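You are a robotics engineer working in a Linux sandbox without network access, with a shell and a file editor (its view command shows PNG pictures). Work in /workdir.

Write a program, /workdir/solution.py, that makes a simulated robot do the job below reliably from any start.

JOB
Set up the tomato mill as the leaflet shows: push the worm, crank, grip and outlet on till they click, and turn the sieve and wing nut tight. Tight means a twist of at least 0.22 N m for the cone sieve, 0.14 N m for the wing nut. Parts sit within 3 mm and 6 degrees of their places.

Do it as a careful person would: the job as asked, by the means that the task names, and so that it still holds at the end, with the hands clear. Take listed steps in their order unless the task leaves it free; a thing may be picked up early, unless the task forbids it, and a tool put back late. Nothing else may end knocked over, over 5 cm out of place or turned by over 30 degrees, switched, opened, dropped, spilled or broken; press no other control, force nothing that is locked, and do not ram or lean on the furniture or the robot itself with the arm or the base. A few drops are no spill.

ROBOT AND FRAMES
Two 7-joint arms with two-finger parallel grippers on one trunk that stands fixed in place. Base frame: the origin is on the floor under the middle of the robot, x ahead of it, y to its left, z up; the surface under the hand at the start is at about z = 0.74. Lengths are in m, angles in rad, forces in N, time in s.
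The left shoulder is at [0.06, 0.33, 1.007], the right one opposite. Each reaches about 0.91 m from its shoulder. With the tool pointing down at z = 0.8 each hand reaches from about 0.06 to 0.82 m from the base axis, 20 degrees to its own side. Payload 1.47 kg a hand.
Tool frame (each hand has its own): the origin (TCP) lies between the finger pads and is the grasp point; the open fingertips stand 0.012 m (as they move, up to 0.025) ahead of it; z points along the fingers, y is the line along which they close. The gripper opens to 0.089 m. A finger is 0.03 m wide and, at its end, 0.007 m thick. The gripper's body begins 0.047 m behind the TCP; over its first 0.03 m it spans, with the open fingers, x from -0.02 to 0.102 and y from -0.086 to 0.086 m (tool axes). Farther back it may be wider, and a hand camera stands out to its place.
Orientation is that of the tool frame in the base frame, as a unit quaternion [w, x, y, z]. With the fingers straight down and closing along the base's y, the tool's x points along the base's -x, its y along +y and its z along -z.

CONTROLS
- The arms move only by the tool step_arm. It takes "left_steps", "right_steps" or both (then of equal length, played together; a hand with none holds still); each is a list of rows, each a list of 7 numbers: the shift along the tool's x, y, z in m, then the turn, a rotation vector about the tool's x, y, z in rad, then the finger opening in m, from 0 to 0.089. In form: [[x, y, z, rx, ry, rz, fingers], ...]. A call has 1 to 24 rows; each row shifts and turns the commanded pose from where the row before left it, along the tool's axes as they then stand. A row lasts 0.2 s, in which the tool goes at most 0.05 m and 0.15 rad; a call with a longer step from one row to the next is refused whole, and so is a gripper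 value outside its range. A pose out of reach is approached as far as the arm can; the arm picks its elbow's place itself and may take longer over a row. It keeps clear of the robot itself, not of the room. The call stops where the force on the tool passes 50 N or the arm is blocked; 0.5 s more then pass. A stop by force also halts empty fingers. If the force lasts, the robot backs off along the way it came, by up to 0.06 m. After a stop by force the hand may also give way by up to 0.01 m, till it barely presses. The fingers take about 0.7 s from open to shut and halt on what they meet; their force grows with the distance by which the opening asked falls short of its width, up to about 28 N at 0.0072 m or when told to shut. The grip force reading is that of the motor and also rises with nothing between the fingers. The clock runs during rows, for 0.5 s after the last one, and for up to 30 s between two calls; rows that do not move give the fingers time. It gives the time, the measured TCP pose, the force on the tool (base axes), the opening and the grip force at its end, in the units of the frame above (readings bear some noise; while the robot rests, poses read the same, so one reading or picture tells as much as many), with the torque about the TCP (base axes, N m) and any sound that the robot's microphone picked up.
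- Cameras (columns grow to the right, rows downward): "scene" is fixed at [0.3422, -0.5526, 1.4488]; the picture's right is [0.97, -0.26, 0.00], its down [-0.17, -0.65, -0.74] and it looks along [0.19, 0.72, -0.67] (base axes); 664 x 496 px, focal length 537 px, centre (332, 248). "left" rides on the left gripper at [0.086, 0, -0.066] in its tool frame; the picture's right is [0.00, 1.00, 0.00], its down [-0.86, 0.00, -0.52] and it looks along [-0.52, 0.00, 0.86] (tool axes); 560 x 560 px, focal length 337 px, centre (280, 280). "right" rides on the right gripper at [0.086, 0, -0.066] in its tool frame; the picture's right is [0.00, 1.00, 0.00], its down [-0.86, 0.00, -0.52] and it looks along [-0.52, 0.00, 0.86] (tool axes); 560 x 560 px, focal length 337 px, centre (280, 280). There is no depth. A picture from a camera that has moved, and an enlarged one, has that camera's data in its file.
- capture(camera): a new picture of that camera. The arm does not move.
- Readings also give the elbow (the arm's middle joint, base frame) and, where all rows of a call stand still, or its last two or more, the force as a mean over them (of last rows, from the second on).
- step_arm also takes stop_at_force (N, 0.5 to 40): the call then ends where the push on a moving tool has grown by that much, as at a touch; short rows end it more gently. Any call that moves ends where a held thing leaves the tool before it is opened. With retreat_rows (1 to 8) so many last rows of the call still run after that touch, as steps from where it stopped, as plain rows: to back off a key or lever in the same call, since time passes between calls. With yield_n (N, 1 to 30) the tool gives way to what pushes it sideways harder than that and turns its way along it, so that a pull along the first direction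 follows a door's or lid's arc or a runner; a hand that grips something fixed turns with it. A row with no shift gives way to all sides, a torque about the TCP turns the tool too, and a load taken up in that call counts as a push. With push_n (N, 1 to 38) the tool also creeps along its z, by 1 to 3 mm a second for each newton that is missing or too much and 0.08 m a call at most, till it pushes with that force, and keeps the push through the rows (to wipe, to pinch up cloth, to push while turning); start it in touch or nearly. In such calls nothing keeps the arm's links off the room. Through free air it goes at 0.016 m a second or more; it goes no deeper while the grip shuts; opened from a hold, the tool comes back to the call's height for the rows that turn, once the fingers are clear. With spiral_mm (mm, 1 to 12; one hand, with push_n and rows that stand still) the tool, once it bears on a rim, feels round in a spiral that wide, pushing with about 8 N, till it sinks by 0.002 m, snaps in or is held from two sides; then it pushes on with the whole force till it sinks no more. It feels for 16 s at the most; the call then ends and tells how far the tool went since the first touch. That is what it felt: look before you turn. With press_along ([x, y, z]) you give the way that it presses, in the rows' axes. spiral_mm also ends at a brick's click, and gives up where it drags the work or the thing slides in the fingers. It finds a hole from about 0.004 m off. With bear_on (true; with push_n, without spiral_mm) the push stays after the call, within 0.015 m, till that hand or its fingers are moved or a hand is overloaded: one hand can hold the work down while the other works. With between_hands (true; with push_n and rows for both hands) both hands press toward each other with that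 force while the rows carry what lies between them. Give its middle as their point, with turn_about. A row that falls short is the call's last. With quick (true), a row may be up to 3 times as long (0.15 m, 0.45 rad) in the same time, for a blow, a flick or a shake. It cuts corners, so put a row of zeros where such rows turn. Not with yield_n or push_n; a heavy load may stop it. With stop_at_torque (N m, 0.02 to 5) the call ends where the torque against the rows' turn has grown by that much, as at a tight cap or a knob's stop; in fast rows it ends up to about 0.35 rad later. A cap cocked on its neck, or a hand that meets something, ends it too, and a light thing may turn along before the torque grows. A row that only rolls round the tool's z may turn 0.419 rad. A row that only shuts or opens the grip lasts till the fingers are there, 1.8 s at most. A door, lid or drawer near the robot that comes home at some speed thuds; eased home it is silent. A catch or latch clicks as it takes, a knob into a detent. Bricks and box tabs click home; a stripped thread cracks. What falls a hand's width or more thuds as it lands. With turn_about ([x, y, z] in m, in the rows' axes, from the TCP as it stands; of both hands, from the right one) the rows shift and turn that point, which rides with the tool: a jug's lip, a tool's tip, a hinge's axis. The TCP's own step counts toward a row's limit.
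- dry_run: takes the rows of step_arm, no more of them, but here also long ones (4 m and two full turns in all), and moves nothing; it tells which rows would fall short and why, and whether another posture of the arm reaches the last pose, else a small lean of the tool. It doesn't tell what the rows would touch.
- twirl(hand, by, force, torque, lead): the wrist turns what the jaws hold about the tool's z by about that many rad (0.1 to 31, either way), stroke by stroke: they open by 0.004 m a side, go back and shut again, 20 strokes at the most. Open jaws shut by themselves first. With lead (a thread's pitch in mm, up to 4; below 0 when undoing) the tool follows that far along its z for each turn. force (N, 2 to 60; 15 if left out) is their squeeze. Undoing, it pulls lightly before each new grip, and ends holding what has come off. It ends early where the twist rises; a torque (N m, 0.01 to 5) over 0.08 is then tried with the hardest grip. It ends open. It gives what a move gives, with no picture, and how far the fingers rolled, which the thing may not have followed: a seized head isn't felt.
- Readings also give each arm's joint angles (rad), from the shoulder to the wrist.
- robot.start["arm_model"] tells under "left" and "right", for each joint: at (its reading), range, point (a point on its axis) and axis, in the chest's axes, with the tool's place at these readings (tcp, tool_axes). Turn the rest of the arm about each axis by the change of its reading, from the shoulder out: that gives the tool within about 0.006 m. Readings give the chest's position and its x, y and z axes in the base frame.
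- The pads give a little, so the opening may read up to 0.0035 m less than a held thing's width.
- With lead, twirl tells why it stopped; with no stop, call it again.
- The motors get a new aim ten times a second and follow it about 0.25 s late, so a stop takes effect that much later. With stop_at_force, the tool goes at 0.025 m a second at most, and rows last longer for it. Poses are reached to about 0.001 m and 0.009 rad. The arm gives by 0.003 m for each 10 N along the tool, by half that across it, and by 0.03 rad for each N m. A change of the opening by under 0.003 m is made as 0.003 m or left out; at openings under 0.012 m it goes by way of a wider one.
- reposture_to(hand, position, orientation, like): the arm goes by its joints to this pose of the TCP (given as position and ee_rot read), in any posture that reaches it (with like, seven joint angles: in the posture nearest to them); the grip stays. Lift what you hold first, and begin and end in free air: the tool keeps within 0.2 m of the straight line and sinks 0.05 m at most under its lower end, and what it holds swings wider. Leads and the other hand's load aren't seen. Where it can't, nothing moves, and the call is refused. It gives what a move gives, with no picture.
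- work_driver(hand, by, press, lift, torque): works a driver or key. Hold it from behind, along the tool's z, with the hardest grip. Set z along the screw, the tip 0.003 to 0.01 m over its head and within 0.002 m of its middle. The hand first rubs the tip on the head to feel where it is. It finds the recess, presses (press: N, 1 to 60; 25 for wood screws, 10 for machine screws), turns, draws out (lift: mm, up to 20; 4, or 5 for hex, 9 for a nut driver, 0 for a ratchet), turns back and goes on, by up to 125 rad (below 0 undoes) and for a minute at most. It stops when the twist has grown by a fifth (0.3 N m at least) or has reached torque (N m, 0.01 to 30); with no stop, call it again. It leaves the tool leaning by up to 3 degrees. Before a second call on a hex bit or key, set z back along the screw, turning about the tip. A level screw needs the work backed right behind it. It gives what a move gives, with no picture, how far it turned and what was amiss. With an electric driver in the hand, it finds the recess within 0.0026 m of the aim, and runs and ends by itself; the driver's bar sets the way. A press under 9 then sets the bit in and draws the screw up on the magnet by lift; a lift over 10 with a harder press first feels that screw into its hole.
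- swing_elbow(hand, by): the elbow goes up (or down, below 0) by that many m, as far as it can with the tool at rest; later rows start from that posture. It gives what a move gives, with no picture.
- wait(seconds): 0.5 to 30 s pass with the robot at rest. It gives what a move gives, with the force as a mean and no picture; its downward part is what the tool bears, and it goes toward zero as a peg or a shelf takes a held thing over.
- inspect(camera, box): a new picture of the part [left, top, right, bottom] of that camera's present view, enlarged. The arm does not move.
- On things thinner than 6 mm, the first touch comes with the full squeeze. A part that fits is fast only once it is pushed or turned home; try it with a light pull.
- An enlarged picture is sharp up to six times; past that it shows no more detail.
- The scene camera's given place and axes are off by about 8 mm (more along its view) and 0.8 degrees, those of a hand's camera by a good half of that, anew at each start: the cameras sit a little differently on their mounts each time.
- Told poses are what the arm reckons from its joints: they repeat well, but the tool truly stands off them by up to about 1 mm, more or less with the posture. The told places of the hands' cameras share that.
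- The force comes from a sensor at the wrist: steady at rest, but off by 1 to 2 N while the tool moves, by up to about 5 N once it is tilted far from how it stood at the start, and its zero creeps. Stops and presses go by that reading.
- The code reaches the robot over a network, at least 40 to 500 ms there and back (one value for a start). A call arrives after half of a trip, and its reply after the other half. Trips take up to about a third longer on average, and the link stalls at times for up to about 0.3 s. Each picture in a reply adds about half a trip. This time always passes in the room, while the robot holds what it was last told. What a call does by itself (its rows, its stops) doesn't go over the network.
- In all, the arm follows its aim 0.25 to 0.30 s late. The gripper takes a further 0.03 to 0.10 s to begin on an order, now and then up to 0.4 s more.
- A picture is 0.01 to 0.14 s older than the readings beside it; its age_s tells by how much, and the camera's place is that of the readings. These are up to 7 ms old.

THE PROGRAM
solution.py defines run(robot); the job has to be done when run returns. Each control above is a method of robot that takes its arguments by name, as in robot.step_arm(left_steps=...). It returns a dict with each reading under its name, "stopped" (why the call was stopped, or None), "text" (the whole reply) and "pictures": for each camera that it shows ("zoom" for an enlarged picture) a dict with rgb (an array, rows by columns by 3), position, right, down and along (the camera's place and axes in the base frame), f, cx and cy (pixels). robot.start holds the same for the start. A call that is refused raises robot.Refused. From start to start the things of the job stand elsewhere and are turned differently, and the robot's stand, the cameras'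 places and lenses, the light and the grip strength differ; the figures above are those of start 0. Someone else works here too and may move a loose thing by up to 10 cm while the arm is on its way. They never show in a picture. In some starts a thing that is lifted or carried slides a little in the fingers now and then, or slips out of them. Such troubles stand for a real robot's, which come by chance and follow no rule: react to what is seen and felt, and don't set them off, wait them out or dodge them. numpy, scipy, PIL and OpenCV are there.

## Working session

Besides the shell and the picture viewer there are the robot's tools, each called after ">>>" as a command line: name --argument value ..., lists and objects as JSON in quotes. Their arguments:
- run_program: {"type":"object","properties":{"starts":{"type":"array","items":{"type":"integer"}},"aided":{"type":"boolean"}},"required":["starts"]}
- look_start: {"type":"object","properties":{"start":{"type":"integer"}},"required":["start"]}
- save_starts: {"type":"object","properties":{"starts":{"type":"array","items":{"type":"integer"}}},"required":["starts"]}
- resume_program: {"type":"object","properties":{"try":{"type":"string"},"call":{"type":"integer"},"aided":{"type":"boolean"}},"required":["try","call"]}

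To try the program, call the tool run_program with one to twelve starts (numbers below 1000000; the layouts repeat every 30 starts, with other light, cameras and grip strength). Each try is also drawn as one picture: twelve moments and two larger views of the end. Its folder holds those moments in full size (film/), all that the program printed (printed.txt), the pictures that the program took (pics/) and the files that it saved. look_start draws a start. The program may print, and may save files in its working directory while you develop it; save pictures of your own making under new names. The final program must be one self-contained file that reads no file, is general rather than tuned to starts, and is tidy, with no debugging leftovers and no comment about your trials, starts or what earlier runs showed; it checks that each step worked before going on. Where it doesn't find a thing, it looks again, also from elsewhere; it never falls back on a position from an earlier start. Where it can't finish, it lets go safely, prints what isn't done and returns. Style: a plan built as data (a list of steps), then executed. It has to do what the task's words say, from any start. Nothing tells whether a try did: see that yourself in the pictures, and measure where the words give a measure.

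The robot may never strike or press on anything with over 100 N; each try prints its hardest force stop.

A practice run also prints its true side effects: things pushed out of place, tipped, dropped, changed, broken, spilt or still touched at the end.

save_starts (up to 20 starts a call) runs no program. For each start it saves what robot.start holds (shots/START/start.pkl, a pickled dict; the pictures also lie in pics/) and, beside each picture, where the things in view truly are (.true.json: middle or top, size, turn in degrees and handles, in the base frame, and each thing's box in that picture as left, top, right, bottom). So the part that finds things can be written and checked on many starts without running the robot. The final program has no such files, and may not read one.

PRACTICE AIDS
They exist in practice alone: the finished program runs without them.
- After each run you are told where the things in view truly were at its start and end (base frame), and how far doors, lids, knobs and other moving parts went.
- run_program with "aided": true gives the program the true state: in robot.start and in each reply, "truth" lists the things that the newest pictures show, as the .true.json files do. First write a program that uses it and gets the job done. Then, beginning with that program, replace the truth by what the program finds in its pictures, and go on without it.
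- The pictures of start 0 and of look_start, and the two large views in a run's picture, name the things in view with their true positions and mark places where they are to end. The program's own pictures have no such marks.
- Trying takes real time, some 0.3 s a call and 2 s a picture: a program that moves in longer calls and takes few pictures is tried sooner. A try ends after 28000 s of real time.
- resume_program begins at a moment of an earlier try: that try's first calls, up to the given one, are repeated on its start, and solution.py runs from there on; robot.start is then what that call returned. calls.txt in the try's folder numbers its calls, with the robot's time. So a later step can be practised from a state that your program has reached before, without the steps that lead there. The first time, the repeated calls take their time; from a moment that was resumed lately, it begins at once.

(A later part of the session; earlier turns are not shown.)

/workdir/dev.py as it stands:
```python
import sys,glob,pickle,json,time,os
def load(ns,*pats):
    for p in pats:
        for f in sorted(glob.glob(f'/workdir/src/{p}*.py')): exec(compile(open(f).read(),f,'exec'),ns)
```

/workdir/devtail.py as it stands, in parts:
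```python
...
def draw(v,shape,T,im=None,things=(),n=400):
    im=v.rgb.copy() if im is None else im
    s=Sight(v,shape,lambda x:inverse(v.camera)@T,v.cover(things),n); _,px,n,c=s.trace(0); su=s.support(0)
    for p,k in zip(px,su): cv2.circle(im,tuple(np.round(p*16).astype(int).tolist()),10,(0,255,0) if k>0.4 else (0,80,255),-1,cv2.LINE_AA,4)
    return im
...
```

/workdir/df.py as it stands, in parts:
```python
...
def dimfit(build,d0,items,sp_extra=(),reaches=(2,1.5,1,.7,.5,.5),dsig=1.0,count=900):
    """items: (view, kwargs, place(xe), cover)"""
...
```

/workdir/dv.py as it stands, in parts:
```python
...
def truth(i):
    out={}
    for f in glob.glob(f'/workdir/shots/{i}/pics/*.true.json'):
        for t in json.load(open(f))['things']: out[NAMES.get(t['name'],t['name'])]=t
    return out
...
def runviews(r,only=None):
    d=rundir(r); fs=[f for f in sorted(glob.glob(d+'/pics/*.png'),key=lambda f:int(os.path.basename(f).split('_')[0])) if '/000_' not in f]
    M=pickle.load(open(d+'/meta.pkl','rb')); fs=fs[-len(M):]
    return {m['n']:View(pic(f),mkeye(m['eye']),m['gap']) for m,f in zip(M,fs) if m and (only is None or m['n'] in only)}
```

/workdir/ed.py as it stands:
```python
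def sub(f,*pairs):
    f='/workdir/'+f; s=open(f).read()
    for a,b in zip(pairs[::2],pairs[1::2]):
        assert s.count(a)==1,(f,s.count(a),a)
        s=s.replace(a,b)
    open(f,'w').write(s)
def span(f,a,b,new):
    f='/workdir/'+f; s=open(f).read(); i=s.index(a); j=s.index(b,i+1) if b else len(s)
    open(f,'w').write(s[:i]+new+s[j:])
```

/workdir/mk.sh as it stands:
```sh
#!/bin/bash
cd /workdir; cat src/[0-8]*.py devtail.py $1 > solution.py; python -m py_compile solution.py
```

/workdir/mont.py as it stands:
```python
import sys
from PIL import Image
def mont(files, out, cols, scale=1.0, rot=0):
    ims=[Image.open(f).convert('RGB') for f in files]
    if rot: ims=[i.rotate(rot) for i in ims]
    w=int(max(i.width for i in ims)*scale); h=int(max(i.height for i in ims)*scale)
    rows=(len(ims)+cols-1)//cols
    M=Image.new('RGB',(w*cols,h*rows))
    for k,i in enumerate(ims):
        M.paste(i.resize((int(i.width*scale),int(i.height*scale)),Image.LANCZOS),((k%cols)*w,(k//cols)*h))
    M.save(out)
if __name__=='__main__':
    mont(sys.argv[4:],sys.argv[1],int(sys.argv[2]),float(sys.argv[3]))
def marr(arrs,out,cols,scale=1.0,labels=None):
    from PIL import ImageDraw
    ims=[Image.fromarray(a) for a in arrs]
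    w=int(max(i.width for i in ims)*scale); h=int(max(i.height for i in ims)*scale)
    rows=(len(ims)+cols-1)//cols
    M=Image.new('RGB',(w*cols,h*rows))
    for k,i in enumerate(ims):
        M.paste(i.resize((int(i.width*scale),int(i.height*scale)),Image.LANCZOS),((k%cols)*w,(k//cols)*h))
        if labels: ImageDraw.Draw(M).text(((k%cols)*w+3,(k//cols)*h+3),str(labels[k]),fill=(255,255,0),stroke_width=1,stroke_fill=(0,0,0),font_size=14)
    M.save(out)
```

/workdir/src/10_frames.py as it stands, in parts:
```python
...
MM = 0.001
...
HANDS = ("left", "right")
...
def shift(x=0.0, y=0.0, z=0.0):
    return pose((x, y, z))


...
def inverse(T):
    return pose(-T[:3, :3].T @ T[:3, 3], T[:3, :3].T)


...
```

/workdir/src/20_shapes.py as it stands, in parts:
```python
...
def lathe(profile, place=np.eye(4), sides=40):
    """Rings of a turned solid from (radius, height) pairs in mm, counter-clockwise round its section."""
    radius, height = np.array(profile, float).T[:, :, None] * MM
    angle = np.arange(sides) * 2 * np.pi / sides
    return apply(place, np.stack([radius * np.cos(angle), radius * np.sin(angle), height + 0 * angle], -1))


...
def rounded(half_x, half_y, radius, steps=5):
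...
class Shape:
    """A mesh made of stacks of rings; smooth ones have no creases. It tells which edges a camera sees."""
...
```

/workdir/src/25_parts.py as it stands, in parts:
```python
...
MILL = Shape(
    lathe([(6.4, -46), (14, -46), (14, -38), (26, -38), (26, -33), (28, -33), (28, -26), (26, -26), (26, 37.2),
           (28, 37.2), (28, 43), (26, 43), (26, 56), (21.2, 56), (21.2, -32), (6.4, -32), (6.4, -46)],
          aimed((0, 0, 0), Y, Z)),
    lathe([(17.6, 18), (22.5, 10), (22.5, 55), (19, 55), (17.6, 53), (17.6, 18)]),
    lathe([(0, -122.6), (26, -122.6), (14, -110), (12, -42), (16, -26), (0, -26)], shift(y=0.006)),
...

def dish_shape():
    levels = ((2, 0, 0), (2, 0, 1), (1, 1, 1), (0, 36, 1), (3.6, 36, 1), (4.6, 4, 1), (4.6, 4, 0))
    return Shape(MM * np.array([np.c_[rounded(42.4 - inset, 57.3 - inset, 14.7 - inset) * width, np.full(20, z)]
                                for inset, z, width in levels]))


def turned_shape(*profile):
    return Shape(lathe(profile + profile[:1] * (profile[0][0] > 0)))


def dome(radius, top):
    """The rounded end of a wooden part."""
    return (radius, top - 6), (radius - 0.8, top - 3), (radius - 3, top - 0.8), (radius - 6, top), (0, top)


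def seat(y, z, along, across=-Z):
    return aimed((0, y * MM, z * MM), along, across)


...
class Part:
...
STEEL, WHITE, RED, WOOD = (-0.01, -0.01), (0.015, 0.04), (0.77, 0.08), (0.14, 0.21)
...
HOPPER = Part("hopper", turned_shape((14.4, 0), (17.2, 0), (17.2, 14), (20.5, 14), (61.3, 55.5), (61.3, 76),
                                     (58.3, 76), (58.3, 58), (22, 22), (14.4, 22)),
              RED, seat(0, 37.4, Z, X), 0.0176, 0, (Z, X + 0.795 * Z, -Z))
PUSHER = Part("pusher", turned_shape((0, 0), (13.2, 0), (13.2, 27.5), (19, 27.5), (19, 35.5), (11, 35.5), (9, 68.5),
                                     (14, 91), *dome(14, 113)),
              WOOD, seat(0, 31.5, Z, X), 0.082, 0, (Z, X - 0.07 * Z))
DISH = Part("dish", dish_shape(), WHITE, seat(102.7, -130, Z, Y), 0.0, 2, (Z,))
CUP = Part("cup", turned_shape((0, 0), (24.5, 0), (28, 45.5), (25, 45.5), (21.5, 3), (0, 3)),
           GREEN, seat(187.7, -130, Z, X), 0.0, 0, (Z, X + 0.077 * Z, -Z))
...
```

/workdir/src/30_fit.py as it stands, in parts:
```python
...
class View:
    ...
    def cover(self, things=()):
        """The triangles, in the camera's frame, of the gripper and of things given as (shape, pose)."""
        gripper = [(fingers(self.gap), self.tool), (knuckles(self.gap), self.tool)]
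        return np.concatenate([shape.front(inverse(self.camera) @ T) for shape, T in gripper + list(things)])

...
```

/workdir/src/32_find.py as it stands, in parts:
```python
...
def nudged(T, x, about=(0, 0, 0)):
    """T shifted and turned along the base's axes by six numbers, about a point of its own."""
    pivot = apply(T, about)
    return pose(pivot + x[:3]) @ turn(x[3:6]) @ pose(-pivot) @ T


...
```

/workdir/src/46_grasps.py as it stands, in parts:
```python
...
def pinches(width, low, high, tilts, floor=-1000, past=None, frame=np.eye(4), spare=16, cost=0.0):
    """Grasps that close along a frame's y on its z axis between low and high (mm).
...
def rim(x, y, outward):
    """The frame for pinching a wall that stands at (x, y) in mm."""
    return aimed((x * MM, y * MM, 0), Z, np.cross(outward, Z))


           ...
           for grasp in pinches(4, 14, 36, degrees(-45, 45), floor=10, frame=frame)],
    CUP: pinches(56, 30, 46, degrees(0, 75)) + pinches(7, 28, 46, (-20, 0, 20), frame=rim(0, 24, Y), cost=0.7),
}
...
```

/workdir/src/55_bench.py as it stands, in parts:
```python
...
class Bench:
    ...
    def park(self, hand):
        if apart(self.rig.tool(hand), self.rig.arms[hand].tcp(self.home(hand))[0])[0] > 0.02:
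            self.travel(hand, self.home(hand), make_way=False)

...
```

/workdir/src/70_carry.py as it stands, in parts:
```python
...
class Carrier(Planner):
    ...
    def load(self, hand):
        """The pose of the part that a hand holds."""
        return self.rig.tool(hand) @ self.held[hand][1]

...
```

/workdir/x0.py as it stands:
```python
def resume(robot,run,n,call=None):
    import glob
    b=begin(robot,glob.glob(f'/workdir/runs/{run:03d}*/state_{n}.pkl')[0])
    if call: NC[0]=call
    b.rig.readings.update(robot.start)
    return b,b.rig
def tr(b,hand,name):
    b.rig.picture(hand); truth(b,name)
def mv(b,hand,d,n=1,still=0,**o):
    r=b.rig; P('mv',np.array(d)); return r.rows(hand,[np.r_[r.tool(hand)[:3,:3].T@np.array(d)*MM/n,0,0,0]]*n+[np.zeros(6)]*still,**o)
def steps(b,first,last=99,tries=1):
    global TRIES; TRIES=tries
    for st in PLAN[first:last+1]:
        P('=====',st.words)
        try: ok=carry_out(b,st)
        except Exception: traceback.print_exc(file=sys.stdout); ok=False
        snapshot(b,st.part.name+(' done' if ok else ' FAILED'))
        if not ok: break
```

View /workdir/v/m1.png

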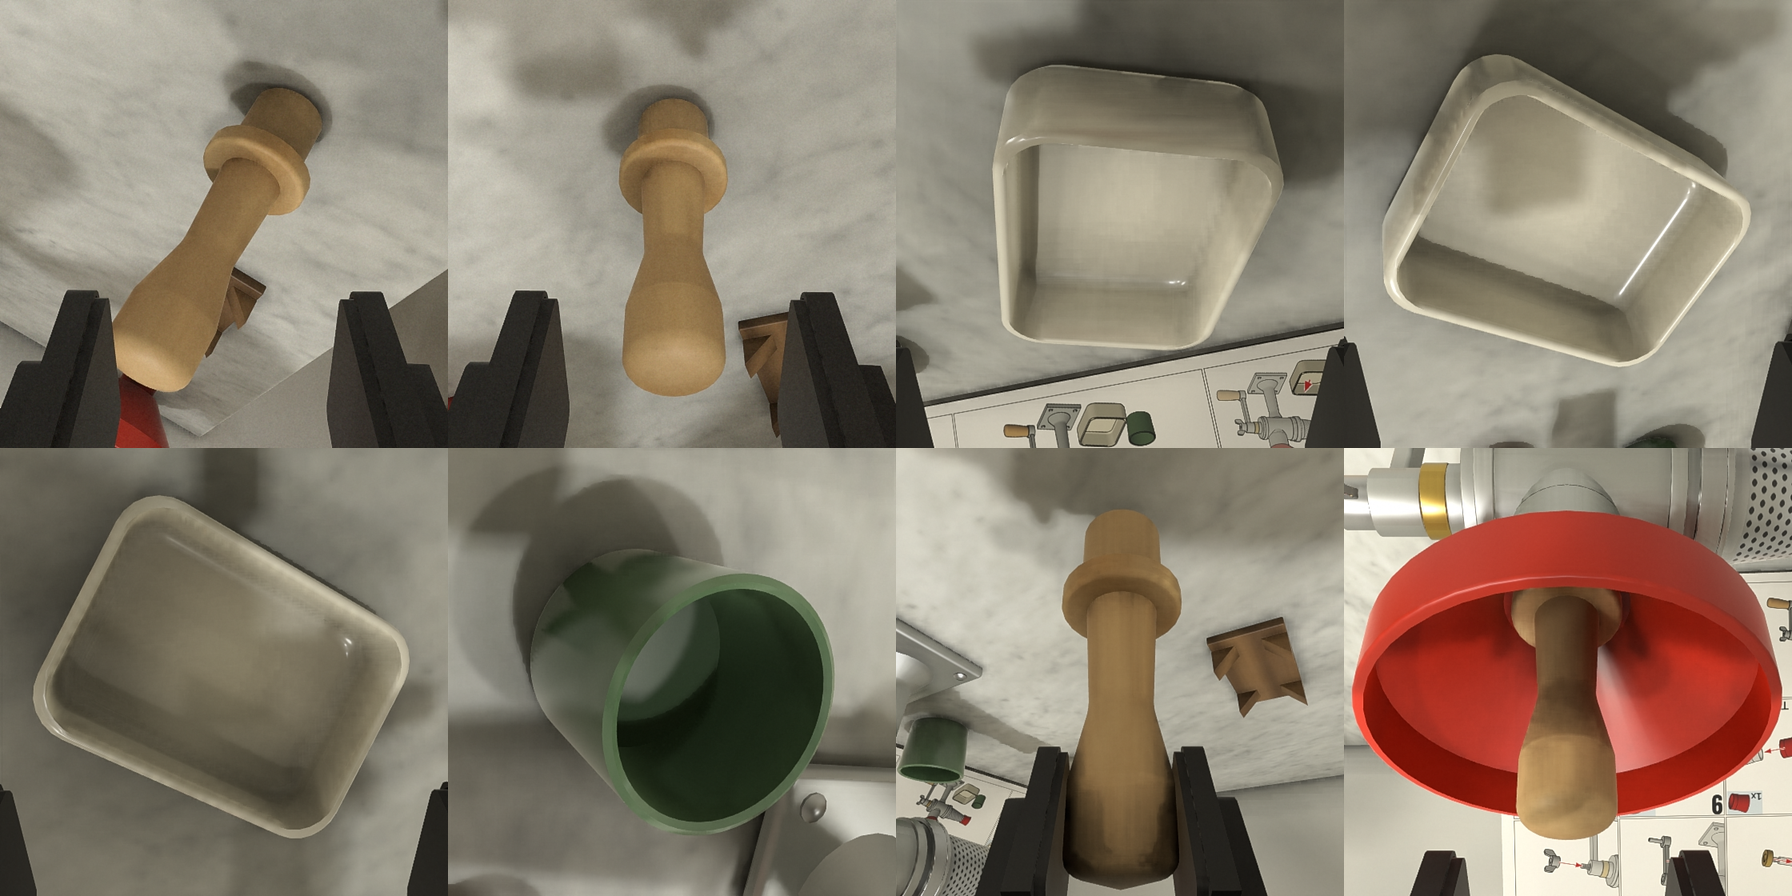

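```bash
cd /workdir && cat > t13.py <<'E'
from df import *
import pickle
V=runviews(45); V.update(runviews(44))
S=pickle.load(open('runs/040_start0/state_608.pkl','rb')); M=S['mill']
def pusher(r0,c0,rf,z0,z1,cf,rs0,rs1,zs,zk,a,b,c,d):
    return Shape(smooth=[lathe([(0,0),(r0-c0,0),(r0,c0),(r0,z0),(rf-cf,z0),(rf,z0+cf),(rf,z1-cf),(rf-cf,z1),(rs0,z1),(rs1,zs),(14,zk),(14,a),(b,c),(d,112.3),(0,113)])])
Ts={611:shift(.4405,-.0184,.74),614:shift(.4407,-.0194,.74),683:M@PUSHER.seat,684:M@PUSHER.seat}
def mk(Ts,things=()):
    return [(V[n],{},(lambda v,T,k:lambda x:inverse(v.camera)@nudged(T,x[6*k:6*k+6]))(V[n],T,k),V[n].cover(things if n>680 else ())) for k,(n,T) in enumerate(Ts.items())]
th=[(HOPPER.shape,M@HOPPER.seat),(MILL,M)]
U=(.002,.002,.0003,1e-4,1e-4,1e-4)
d,x=dimfit(pusher,dict(r0=13.2,c0=1,rf=19,z0=27.5,z1=35.5,cf=1.5,rs0=11,rs1=9,zs=68.5,zk=91,a=107,b=12.5,c=110.5,d=8),mk(Ts,th),np.r_[U,U,np.tile((.001,.001,.001,.02,.02,1e-4),2)]); print(x.reshape(-1,6)*1000)
ims=[draw(V[n],pusher(**d),nudged(T,x[6*k:6*k+6]),V[n].rgb.copy(),th if n>680 else ()) for k,(n,T) in enumerate(Ts.items())][:3]
def dish(hx,hy,r,i0,c0,z1,t,i2):
    levels = ((i0+c0, 0, 0), (i0+c0, 0, 1), (i0, c0, 1), (0, z1, 1),(1,36,1),(t-1,36,1), (t, z1, 1), (i2, 4, 1), (i2, 4, 0))
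    return Shape(smooth=[MM * np.array([np.c_[rounded(hx - inset, hy - inset, r - inset) * width, np.full(20, z)] for inset, z, width in levels])])
D=S['poses']['dish']; Ts={n:D for n in (617,620,623)}
d,x=dimfit(dish,dict(hx=42.4,hy=57.3,r=14.7,i0=1,c0=1.5,z1=35,t=3.6,i2=4.6),mk(Ts),np.tile((.002,.002,.0003,1e-4,1e-4,.02),3)); print(x.reshape(-1,6)*1000)
ims+=[draw(V[n],dish(**d),nudged(T,x[6*k:6*k+6]),V[n].rgb.copy()) for k,(n,T) in enumerate(Ts.items())]
def cup(r0,r1,h,t,r2,f):
    return turned_shape((0,0),(r0,0),(r1,h),(r1-t,h),(r2,f),(0,f))
D=S['poses']['cup']; Ts={n:D for n in (645,648,689)}
d,x=dimfit(cup,dict(r0=24.5,r1=28,h=45.5,t=3,r2=23,f=3),mk(Ts),np.tile(U,3),reaches=(3,2,1.5,1,.7,.5)); print(x.reshape(-1,6)*1000)
ims+=[draw(V[n],cup(**d),nudged(T,x[6*k:6*k+6]),V[n].rgb.copy()) for k,(n,T) in enumerate(Ts.items())][:2]
marr(ims,'v/m1.png',4,0.8)
E
python t13.py
```

```text
pusher {'r0': 13.16, 'c0': 2.25, 'rf': 18.97, 'z0': 26.93, 'z1': 35.18, 'cf': 1.39, 'rs0': 11.05, 'rs1': 9.01, 'zs': 68.18, 'zk': 90.54, 'a': 106.85, 'b': 12.06, 'c': 110.12, 'd': 7.32}
[[  0.03  -1.57  -0.21   0.    -0.01  -0.  ]
 [ -0.05  -0.29  -0.31   0.     0.    -0.  ]
 [ -1.61  -0.12  -0.27   0.27 -10.27  -0.  ]
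 [ -1.52  -0.14  -0.32  -0.03 -10.7   -0.  ]]
dish {'hx': 42.68, 'hy': 57.76, 'r': 15.8, 'i0': -0.01, 'c0': 4.47, 'z1': 34.95, 't': 3.95, 'i2': 4.59}
[[ 0.23 -0.16  0.32 -0.    0.   -0.43]
 [ 0.13 -0.46 -0.41  0.    0.    1.15]
 [ 0.03  0.08  0.13 -0.    0.    0.46]]
cup {'r0': 25.55, 'r1': 28.5, 'h': 44.6, 't': 3.11, 'r2': 22.53, 'f': 6.71}
[[-0.55 -0.33  0.02  0.    0.   -0.  ]
 [-1.03  0.49 -0.16  0.    0.    0.  ]
 [-0.18  1.2   0.19  0.   -0.    0.  ]]
```

View /workdir/v/m1.png

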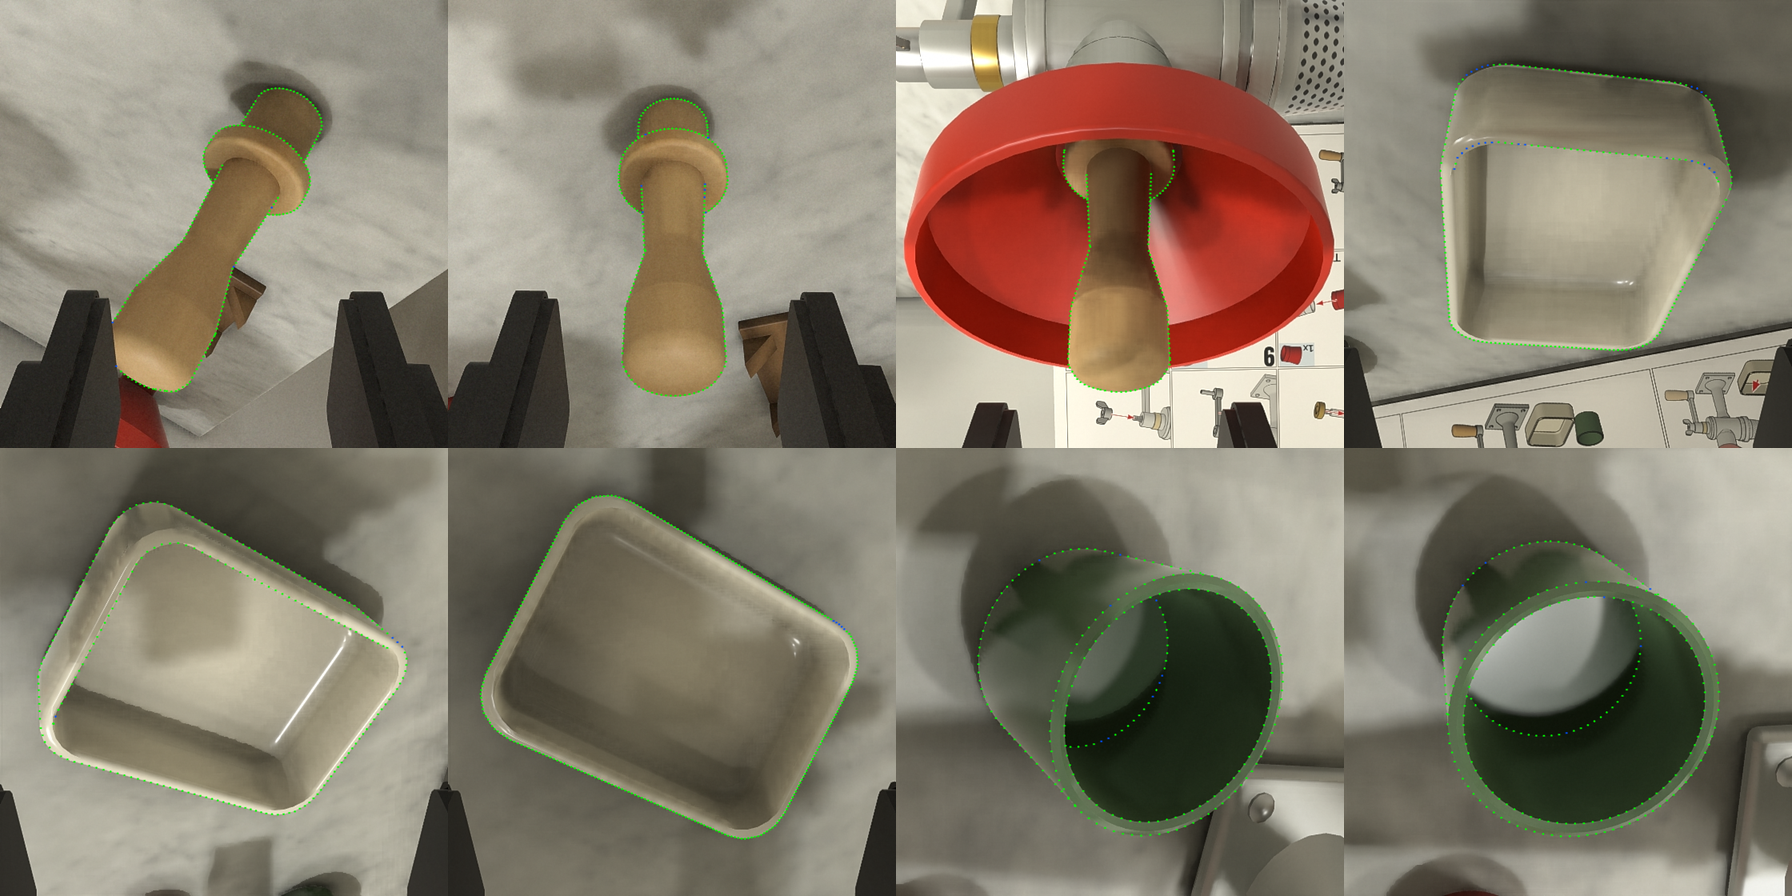

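```bash
cd /workdir && python - <<'E'
s=open('t13.py').read()
i=s.index('def pusher'); j=s.index('def mk'); k=s.index('d,x=dimfit(pusher'); l=s.index('def cup')
s=s[:i]+s[j:k]+'''
def cup(r0,c0,c,t,r2,f):
    return Shape(lathe([(28-c,46),(28-t,46),(r2,f),(0,f)]),smooth=[lathe([(0,0),(r0-c0,0),(r0,c0),(28,46-c),(28-c,46),(28-t,46)])])
D=S['poses']['cup']; Ts={n:D for n in (645,648,689)}
d,x=dimfit(cup,dict(r0=25.5,c0=1,c=.8,t=3,r2=23,f=6),mk(Ts),np.tile(U,3),reaches=(2,1.5,1,.7,.5)); print(x.reshape(-1,6)*1000)
ims=[draw(V[n],cup(**d),nudged(T,x[6*k:6*k+6]),V[n].rgb.copy()) for k,(n,T) in enumerate(Ts.items())]
marr(ims,'v/m1.png',3,1)
'''
open('t14.py','w').write(s)
E
python t14.py; python -c "
from dv import *
t=truth(0); print(t['cup'],t['dish'])"
```

```text
cup {'r0': 25.21, 'c0': 1.94, 'c': -0.12, 't': 2.94, 'r2': 22.22, 'f': 8.75}
[[-0.02  1.11  0.43 -0.    0.   -0.  ]
 [-0.02  1.05  0.53 -0.    0.01  0.  ]
 [ 0.24  0.85  0.62  0.01 -0.    0.  ]]
{'name': 'skin cup', 'centre': [0.721, 0.121, 0.763], 'size': [0.056, 0.055, 0.046], 'yaw': 150.0, 'tilt': 0, 'foot_top_z': [0.74, 0.786], 'box': [241, 334, 272, 372]} {'name': 'sauce dish', 'centre': [0.657, 0.298, 0.758], 'size': [0.085, 0.115, 0.036], 'yaw': 63.0, 'tilt': 0, 'foot_top_z': [0.74, 0.776], 'box': [320, 290, 392, 357]}
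```

View /workdir/v/m1.png

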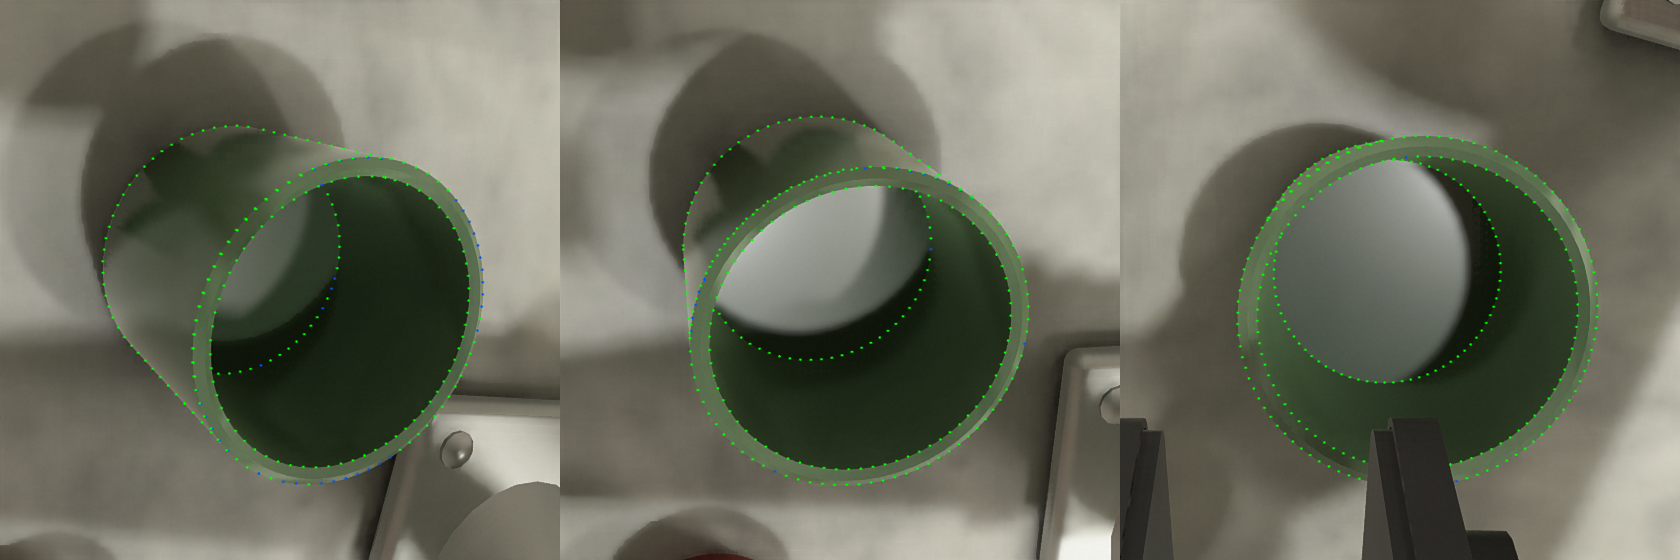

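```bash
cd /workdir && python - <<'E'
from ed import *
span('src/25_parts.py','def dish_shape','def turned_shape','''def dish_shape():
    levels = ((4.4, 0, 0), (4.4, 0, 1), (1.5, 1.5, 1), (0.3, 4.5, 1), (0, 35, 1), (1, 36, 1), (3, 36, 1), (3.9, 35, 1),
              (4.6, 4, 1), (4.6, 4, 0))
    rings = [np.c_[rounded(42.6 - inset, 57.7 - inset, 15.8 - inset) * width, np.full(20, z)]
             for inset, z, width in levels]
    return Shape(smooth=[MM * np.array(rings)])


def pusher_shape():
    return Shape(smooth=[lathe([(0, 0), (11, 0), (13.2, 2.2), (13.2, 27), (17.6, 27), (19, 28.4), (19, 33.8), (17.6, 35.2),
                                (11, 35.2), (9, 68.2), (14, 90.5), (14, 106.9), (12.1, 110.1), (7.3, 112.3), (0, 113)])])


''')
span('src/25_parts.py','PUSHER = Part','DISH = Part','''PUSHER = Part("pusher", pusher_shape(), WOOD, seat(0, 31.5, Z, X), 0.082, 0, (Z, X - 0.07 * Z))
''')
sub('src/25_parts.py','(0, 0), (24.5, 0), (28, 45.5), (25, 45.5), (21.5, 3), (0, 3)','(0, 0), (25.4, 0), (28.4, 44.8), (25.3, 44.8), (22.5, 6.7), (0, 6.7)')
sub('src/46_grasps.py','pinches(7, 28, 46, (-20, 0, 20), frame=rim(0, 24, Y)','pinches(10, 28, 46, (-20, 0, 20), frame=rim(0, 23, Y)')
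E
cat > e3.py <<'E'
def run(robot):
    b,r=resume(robot,44,684)
    steps(b,9,99,3)
    for h in HANDS: b.park(h)
E
./mk.sh "x0.py e3.py"
```

```text
(no output)
```

>>> resume_program --try "044_start0" --call 684 --aided true

```text
start 0: the program ran to its end; ended at 1349 s after 106 calls; force stops 0; side effects: tm dish is still touched; picture: runs/046_start0/film.png
truly, at the start (base frame, m): brass bush middle [0.642, -0.152, 0.745], turned -152.0 degrees; red hopper middle [0.436, 0.39, 0.778], turned 28.0 degrees; beech pusher middle [0.498, -0.118, 0.796], turned 177.0 degrees; sauce dish middle [0.657, 0.298, 0.758], turned 63.0 degrees; skin cup middle [0.721, 0.121, 0.763], turned 150.0 degrees; white worm middle [0.431, 0.171, 0.766], turned 88.0 degrees; cone sieve middle [0.515, 0.238, 0.794], turned 110.0 degrees; skin outlet middle [0.631, 0.141, 0.759], turned -26.0 degrees; mill crank middle [0.501, -0.019, 0.752], turned -9.0 degrees; wing nut middle [0.377, -0.178, 0.753], turned 72.0 degrees; crank grip middle [0.706, -0.129, 0.768], turned -20.0 degrees; oak stave middle [0.545, -0.249, 0.801], turned -180.0 degrees; worm rest middle [0.43, 0.16, 0.751], turned -92.0 degrees
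truly, at the end (base frame, m): brass bush middle [0.65, -0.032, 0.87], turned -180.0 degrees; red hopper middle [0.649, 0.019, 0.945], turned -90.0 degrees; beech pusher middle [0.648, 0.019, 0.958], turned 117.0 degrees; sauce dish middle [0.398, 0.354, 1.115], turned 64.0 degrees; skin cup middle [0.65, 0.207, 0.763], turned 134.0 degrees; cone sieve middle [0.65, 0.121, 0.87], turned -180.0 degrees; skin outlet middle [0.65, 0.184, 0.87], turned 0.0 degrees; mill crank middle [0.65, -0.062, 0.825], turned 179.0 degrees; wing nut middle [0.65, -0.07, 0.87], turned -180.0 degrees; crank grip middle [0.649, -0.086, 0.78], turned 0.0 degrees; oak spacer middle [0.425, -0.37, 0.755], turned 90.0 degrees; oak stave middle [0.545, -0.301, 0.801], turned -180.0 degrees; oak stave middle [0.545, -0.249, 0.801], turned -180.0 degrees; strainer disc middle [0.44, -0.265, 0.752], turned 90.0 degrees; oak stave middle [0.585, -0.301, 0.801], turned -180.0 degrees; oak stave middle [0.585, -0.249, 0.801], turned -180.0 degrees
```

```bash
cd /workdir && ./sh 200 5 0.6 | grep -v "^ [0-9]* t=.*\(wait\|reposture\)"
```

```text
/workdir/runs/046_start0
[684] ===== set the cup under the outlet
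[684] > put_on (cup)
[684] > set_aside (cup . .)
[684] < handling (cup . . ()) (Way(0.17 left w56 tilt30 at [-190. -40. -130.] z [ 0.43 0.25 -0.87]) Way(1.26 left w56 tilt30 at [ 0. 188. -130.] z [-0. -0.5 -0.87])) cpu 0.8
[684] < handling (cup . . ()) (Way(0.15 left w56 tilt75 at [-171. -49. -105.] z [ 0.16 0.09 -0.98]) Way(0.83 left w56 tilt75 at [ 0. 188. -130.] z [ 0.68 0.68 -0.26])) cpu 0.7
[684] < handling (cup . .) (Way(0.95 left w10 tilt20 at [ 71. 102. -130.] z [ 0.09 -0.33 -0.94]) Way(1.84 left w10 tilt20 at [-190. -40. -130.] z [-0. -0.34 -0.94])) cpu 7.1
[684] > pick (cup Way(0.95 left w10 tilt20 at [ 71. 102. -130.] z [ 0.09 -0.33 -0.94]))
 685 t=1190.5 l p=[-37.76 0.67 189.68] F=[ 0. -1.2 0.9] M=[0.15 0.07 0.09] g=26.0/0.1 
[689] close_look left cup 0.76 [721.19 121.33 762.41] moved [1.37 0. ]
[690] < glance (left) False cpu 0.1
[691] < glance (right) False cpu 0.1
 692 t=1197.5 l p=[ 87.49 129.35 -36.43] F=[ 0.1 -1. 0.7] M=[0.18 0.02 0.01] g=26.0/0.2 
 693 t=1200.2 l {stop_at_force: 5} p=[ 92.35 113.17 -80.84] F=[ 0. -1.1 0.8] M=[0.19 0. 0.01] g=26.0/0.1 
 694 t=1201.3 l p=[ 92.15 113.17 -79.94] F=[-0.7 -1.4 2.7] M=[0.21 0.11 0.02] g=11.2/28.6 
 695 t=1203.0 l p=[ 91.57 113.55 -41.04] F=[ 0.1 -1.2 0.2] M=[0.22 0.01 0.01] g=10.8/28.0 
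[696] load cup 0.8647210786731565 change in tool [-0.81 -0.48 -1.13 1.69 1.34 1.11] middle [ 71.64 103.76 -67.41]
[696] TRUTH skin cup [ 71.69 103.65 -68.02] yaw 148.0 tilt 3 {}
[696] > put_down (left .)
[696] > line_up (left .)
[702] load cup 0.8413069704801479 change in tool [-0.87 0.45 0.73 0.42 4.13 -0.02] middle [-190.26 -41.91 -84.31]
[702] TRUTH skin cup [-190.31 -42.35 -84.02] yaw 135.0 tilt 4 {}
[705] load cup 0.849687090419362 change in tool [-0.02 0.02 0.02 0.01 0.05 -0.01] middle [-189.51 -40.18 -83.53]
[705] TRUTH skin cup [-189.31 -40.35 -84.02] yaw 135.0 tilt 0 {}
 706 t=1217.0 l p=[-167.55 -37.59 -62.49] F=[ 0.3 -1. 0.4] M=[ 0.17 0.01 -0.01] g=9.9/28.3 
[706] < line_up (left .) . cpu 3.5
[706] > slide (left . . .)
 707 t=1220.0 l {stop_at_force: 4} p=[-166.95 -37.69 -79.79] F=[ 0.3 -0.8 1.3] M=[ 0.19 0. -0.02] g=9.9/27.4 STOP | stopped in row 11 (left hand): dF
[707] < slide (left . . .) True cpu 0.0
 708 t=1221.1 l p=[-166.95 -37.69 -79.79] F=[ 0. -1. 1.1] M=[ 0.17 0. -0.01] g=22.0/0.1 
 709 t=1222.9 l p=[-164.95 -22.59 -21.38] F=[-0.2 -0.9 0.9] M=[ 0.15 -0.03 0.01] g=22.0/0.1 
[710] close_look left cup 0.77 [460.02 -21.9 762.5 ] moved [0.4 0. ]
[710] < set_aside (cup . .) True cpu 18.1
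[710] < handling (cup . . ()) (Way(0.43 left w56 tilt75 at [-190. -40. -130.] z [ 0.69 0.68 -0.26]) Way(0.78 left w56 tilt75 at [ 0. 188. -130.] z [ 0.68 0.68 -0.26])) cpu 0.7
[710] > pick (cup Way(0.43 left w56 tilt75 at [-190. -40. -130.] z [ 0.69 0.68 -0.26]))
 714 t=1233.8 l p=[-237.93 -87.61 -73.84] F=[ 0. -1.1 0.7] M=[-0.04 0.07 0.12] g=71.5/0.1 
[715] close_look left cup 0.91 [460.55 -22. 762.54] moved [0.53 0. ]
[716] < glance (left) False cpu 0.1
[717] < glance (right) False cpu 0.1
 718 t=1235.9 l p=[-229.65 -79.47 -76.71] F=[-0.3 -1.1 0.8] M=[-0.05 0.08 0.08] g=71.5/0.0 
 719 t=1238.5 l {stop_at_force: 5} p=[-196.6 -46.79 -89.24] F=[ 0.1 -1.2 0.8] M=[-0.04 0.08 0.13] g=71.5/0.1 
 720 t=1240.3 l p=[-196.5 -46.69 -89.14] F=[-0.3 -1.2 0.8] M=[-0.04 0.08 0.09] g=55.7/27.5 
 721 t=1242.2 l p=[-196.09 -46.89 -50.04] F=[ 0.2 -1. 0.1] M=[-0.07 0.09 0.12] g=55.7/28.0 
[722] load cup 0.8955064498800216 change in tool [ 0.08 -0. -0.76 -0.1 0.19 -0.16] middle [-189.84 -40.27 -67.59]
[722] TRUTH skin cup [-190.31 -39.35 -68.02] yaw 134.0 tilt 0 {}
[722] > line_up (left .)
[726] load cup 0.8843973782216565 change in tool [ 0.06 -0.01 -0.02 -0.09 -0.02 0.02] middle [ 0.56 187.96 -94.65]
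[726] TRUTH skin cup [ -0.31 188.65 -95.02] yaw 134.0 tilt 0 {}
 727 t=1247.8 l p=[ -5.99 181.4 -83.93] F=[ 0.1 -1.2 0.2] M=[-0.07 0.1 0.14] g=55.7/27.9 
[727] < line_up (left .) . cpu 0.2
[727] > slide (left . . .)
 728 t=1249.7 l {stop_at_force: 4} p=[ -5.89 182.41 -89.13] F=[ 0.7 -1. 1.1] M=[-0.06 0.11 0.17] g=55.7/27.9 STOP | stopped in row 5 (left hand): dF
[728] < slide (left . . .) True cpu 0.0
[728] > check (cup)
 729 t=1250.7 l p=[ -5.89 181.71 -89.33] F=[ 0.2 -0.9 1. ] M=[-0.08 0.11 0.12] g=67.1/0.0 
 730 t=1252.4 l p=[-47.08 141.57 -73.49] F=[ 0.1 -0.7 0.8] M=[-0.05 0.08 0.09] g=67.1/0.0 
[731] on mill cup 0.87 234 [ 0.55 1.17 -0.03] tilt 0.1 roll -15.1 middle [ 0.72 188.84 -107.63]
[731] TRUTH skin cup [ -0.31 188.65 -107.02] yaw 134.0 tilt 0 {}
[731] SNAPSHOT cup done real 194s cpu 25s
[731] ===== set the dish under the sieve
[731] > put_on (dish)
[731] < handling (dish . . ()) (Way(0.59 left w4 tilt45 at [ 8. 279. -130.] z [ 0.63 -0.33 -0.71]) Way(0.61 left w4 tilt45 at [ 0. 103. -130.] z [ 0.71 -0. -0.71])) cpu 0.2
[731] > pick (dish Way(0.59 left w4 tilt45 at [ 8. 279. -130.] z [ 0.63 -0.33 -0.71]))
 732 t=1254.3 l p=[-46.59 139.62 -74.15] F=[ 0.3 -1. 0.8] M=[-0.06 0.1 0.13] g=19.6/0.0 
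[737] close_look left dish 0.68 [658.44 296.99 757.98] moved [0.63 0.11]
[738] < glance (left) False cpu 0.1
[738] < glance (right) False cpu 0.0
 739 t=1264.6 l p=[-64.26 272.16 -58.07] F=[-0.1 -1. 0.8] M=[0.12 0.07 0.1 ] g=19.6/0.1 
 740 t=1267.2 l {stop_at_force: 5} p=[-34.68 255.27 -93.68] F=[-0.2 -1. 1. ] M=[0.14 0.08 0.11] g=19.6/0.1 
 741 t=1268.5 l p=[-34.58 255.17 -93.68] F=[-0.3 -1.2 1. ] M=[0.14 0.07 0.12] g=4.0/26.1 
 742 t=1270.3 l p=[-35.17 255.65 -54.08] F=[ 0.1 -1.1 -0.6] M=[0.11 0.18 0.08] g=4.0/26.0 
[743] load dish 0.7732683420222197 change in tool [-1. 0.56 0.26 0.21 1.7 -0.25] middle [ 8.03 278.73 -73.3 ]
[743] TRUTH sauce dish [ 6.69 279.65 -72.02] yaw 63.0 tilt 0 {}
[743] > line_up (left .)
[749] load dish 0.6065819421185057 change in tool [ 1.56 0.18 -0.64 -0.01 -0.4 -0.36] middle [ -0.81 102.59 -100.54]
[749] TRUTH sauce dish [ 0.69 103.65 -101.02] yaw 90.0 tilt 1 {}
 750 t=1285.8 l p=[-27.48 61.54 -86.54] F=[ 0.1 -0.9 -0.6] M=[0.02 0.16 0.1 ] g=4.0/25.9 
[750] < line_up (left .) . cpu 3.5
[750] > slide (left . . .)
 751 t=1287.6 l {stop_at_force: 4} p=[-26.98 61.64 -91.44] F=[-0.3 -0.6 1.2] M=[0.03 0.23 0.09] g=4.0/26.1 STOP | stopped in row 5 (left hand): dF
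[751] < slide (left . . .) True cpu 0.0
[751] > check (dish)
 752 t=1288.7 l p=[-26.98 61.84 -91.54] F=[ 0.3 -0.7 1.1] M=[0.07 0.15 0.08] g=16.1/0.0 
 753 t=1290.3 l p=[-70. 62.47 -50.07] F=[-0.2 -1. 0.8] M=[0.09 0.06 0.11] g=16.1/0.0 
[754] on mill dish 0.69 208 [-1.07 -1.9 0.32] tilt 0.1 roll -0.4 middle [ 1.97 101.66 -111.68]
[754] TRUTH sauce dish [ 1.69 102.65 -112.02] yaw 89.0 tilt 0 {}
set the dish under the sieve: the dish is 2.2 mm and 0 degrees off its place
[754] > put_on (dish)
[754] < handling (dish . . ()) (Way(0.32 left w4 tilt45 at [ 2. 102. -130.] z [ 0.71 -0.01 -0.71]) Way(0.33 left w4 tilt45 at [ 0. 103. -130.] z [ 0.71 -0. -0.71])) cpu 0.4
[754] > pick (dish Way(0.32 left w4 tilt45 at [ 2. 102. -130.] z [ 0.71 -0.01 -0.71]))
 757 t=1294.6 l p=[-68.61 61.03 -50.27] F=[ 0. -1.1 0.9] M=[0.1 0.09 0.12] g=20.0/0.2 
[758] close_look left dish 0.7 [652.56 120.3 758.3 ] moved [0.4 0.08]
[759] < glance (left) False cpu 0.1
[759] < glance (right) False cpu 0.0
 760 t=1296.7 l p=[-59.62 62.86 -57.9 ] F=[ 0.2 -0.8 0.7] M=[0.08 0.1 0.08] g=20.0/0.2 
 761 t=1299.4 l {stop_at_force: 5} p=[-25.12 62.26 -93.6 ] F=[ 0. -1.1 0.6] M=[0.1 0.07 0.12] g=20.0/0.1 
 762 t=1300.7 l p=[-25.22 61.46 -93.7 ] F=[ 0.5 -1.2 0.9] M=[0.16 0.08 0.07] g=4.0/26.0 
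 763 t=1302.6 l p=[-25.53 62.32 -53.9 ] F=[ 0. -1.1 -0.6] M=[0.04 0.16 0.11] g=4.0/26.2 
[764] load dish 0.7345634073024659 change in tool [-1.49 0.31 0.52 0.57 0.34 0.13] middle [ 3.85 101.72 -72.74]
[764] TRUTH sauce dish [ 0.69 103.65 -73.02] yaw 90.0 tilt 0 {}
[764] > line_up (left .)
[767] load dish 0.8011206152425339 change in tool [-0.15 0.24 -0.29 -0.57 0.64 -0.5 ] middle [ -0.15 102.86 -99.36]
[767] TRUTH sauce dish [ -2.31 103.65 -99.02] yaw 90.0 tilt 0 {}
 768 t=1306.5 l p=[-28.89 63.03 -88.03] F=[ 0. -1. -0.5] M=[0.03 0.16 0.12] g=4.0/25.6 
[768] < line_up (left .) . cpu 0.3
[768] > slide (left . . .)
 769 t=1308.1 l {stop_at_force: 4} p=[-29.19 62.63 -89.63] F=[-0.6 -0.4 1. ] M=[ 0.03 -0.03 0.15] g=4.0/26.3 STOP | stopped in row 4 (left hand): dF
 770 t=1309.4 l {stop_at_force: 4} p=[-28.69 62.33 -89.23] F=[ 0.3 -0.4 0.4] M=[0.02 0.04 0.12] g=4.0/26.1 STOP | stopped in row 3 (left hand): dF
 771 t=1310.6 l {stop_at_force: 4} p=[-28.29 62.33 -89.73] F=[ 0.1 -0.7 1.3] M=[ 0.03 -0.07 0.1 ] g=4.0/26.2 STOP | stopped in row 3 (left hand): dF
 772 t=1312.0 l {stop_at_force: 4} p=[-28.69 62.43 -89.93] F=[ 0.4 -1.1 1.7] M=[ 0.04 -0.05 0.11] g=4.0/25.6 STOP | stopped in row 3 (left hand): dF
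 773 t=1313.2 l {stop_at_force: 4} p=[-28.39 62.43 -89.73] F=[-0.2 -0.7 2. ] M=[ 0.03 -0.08 0.12] g=4.0/26.1 STOP | stopped in row 3 (left hand): dF
[773] < slide (left . . .) False cpu 0.0
 774 t=1314.5 l p=[-29.5 62.52 -76.53] F=[ 0.1 -0.8 -0.7] M=[0.01 0.15 0.08] g=4.0/26.2 
set the dish under the sieve: the dish would not go on
[775] load dish 0.7915483497100742 change in tool [ 1.93 0.1 0.74 0.13 -0.95 0. ] middle [ -1.08 103.04 -97.02]
[775] TRUTH sauce dish [ -3.31 103.65 -99.02] yaw 89.0 tilt 1 {}
[775] > put_on (dish)
[775] > line_up (left .)
[778] load dish 0.7730700677896586 change in tool [ 0.05 -0.01 -0.16 0.02 -0.17 -0.04] middle [ 0.31 102.71 -99.71]
[778] TRUTH sauce dish [ -1.31 103.65 -102.02] yaw 90.0 tilt 2 {}
 779 t=1318.7 l p=[-27.42 61.91 -85.94] F=[ 0. -1.4 -0.3] M=[0.07 0.17 0.15] g=4.0/26.3 
[779] < line_up (left .) . cpu 0.4
[779] > slide (left . . .)
 780 t=1320.4 l {stop_at_force: 4} p=[-27.12 61.71 -88.54] F=[ 0.9 -0.9 0.8] M=[ 0.05 -0.01 0.14] g=4.0/26.3 STOP | stopped in row 5 (left hand): dF
 781 t=1321.8 l {stop_at_force: 4} p=[-28.42 61.92 -89.23] F=[ 0.8 -0.5 0.6] M=[0. 0.04 0.11] g=4.0/26.2 STOP | stopped in row 4 (left hand): dF
 782 t=1323.1 l {stop_at_force: 4} p=[-26.82 61.91 -89.14] F=[ 0.4 -1. 1.6] M=[ 0.05 -0.06 0.15] g=4.0/25.9 STOP | stopped in row 3 (left hand): dF
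 783 t=1324.4 l {stop_at_force: 4} p=[-27.82 61.91 -89.04] F=[ 0.8 -1.3 1.4] M=[ 0.04 -0.06 0.12] g=4.0/26.2 STOP | stopped in row 3 (left hand): dF
 784 t=1325.7 l {stop_at_force: 4} p=[-27.62 61.81 -88.74] F=[ 0.2 -0.8 0.9] M=[ 0.04 -0.01 0.14] g=4.0/25.5 STOP | stopped in row 3 (left hand): dF
[784] < slide (left . . .) False cpu 0.0
 785 t=1327.0 l p=[-27.02 61.6 -74.94] F=[ 0.1 -1.1 -0.7] M=[0.04 0.14 0.11] g=4.0/25.9 
set the dish under the sieve: the dish would not go on
[785] SNAPSHOT dish FAILED real 326s cpu 33s
[786] REFUSED reposture_to was refused: it found no way there; nothing moved
```

```bash
cd /workdir && python mont.py v/m1.png 3 1 runs/046*/{737,743,749,754,764,778}*.jpg
```

```text
(no output)
```

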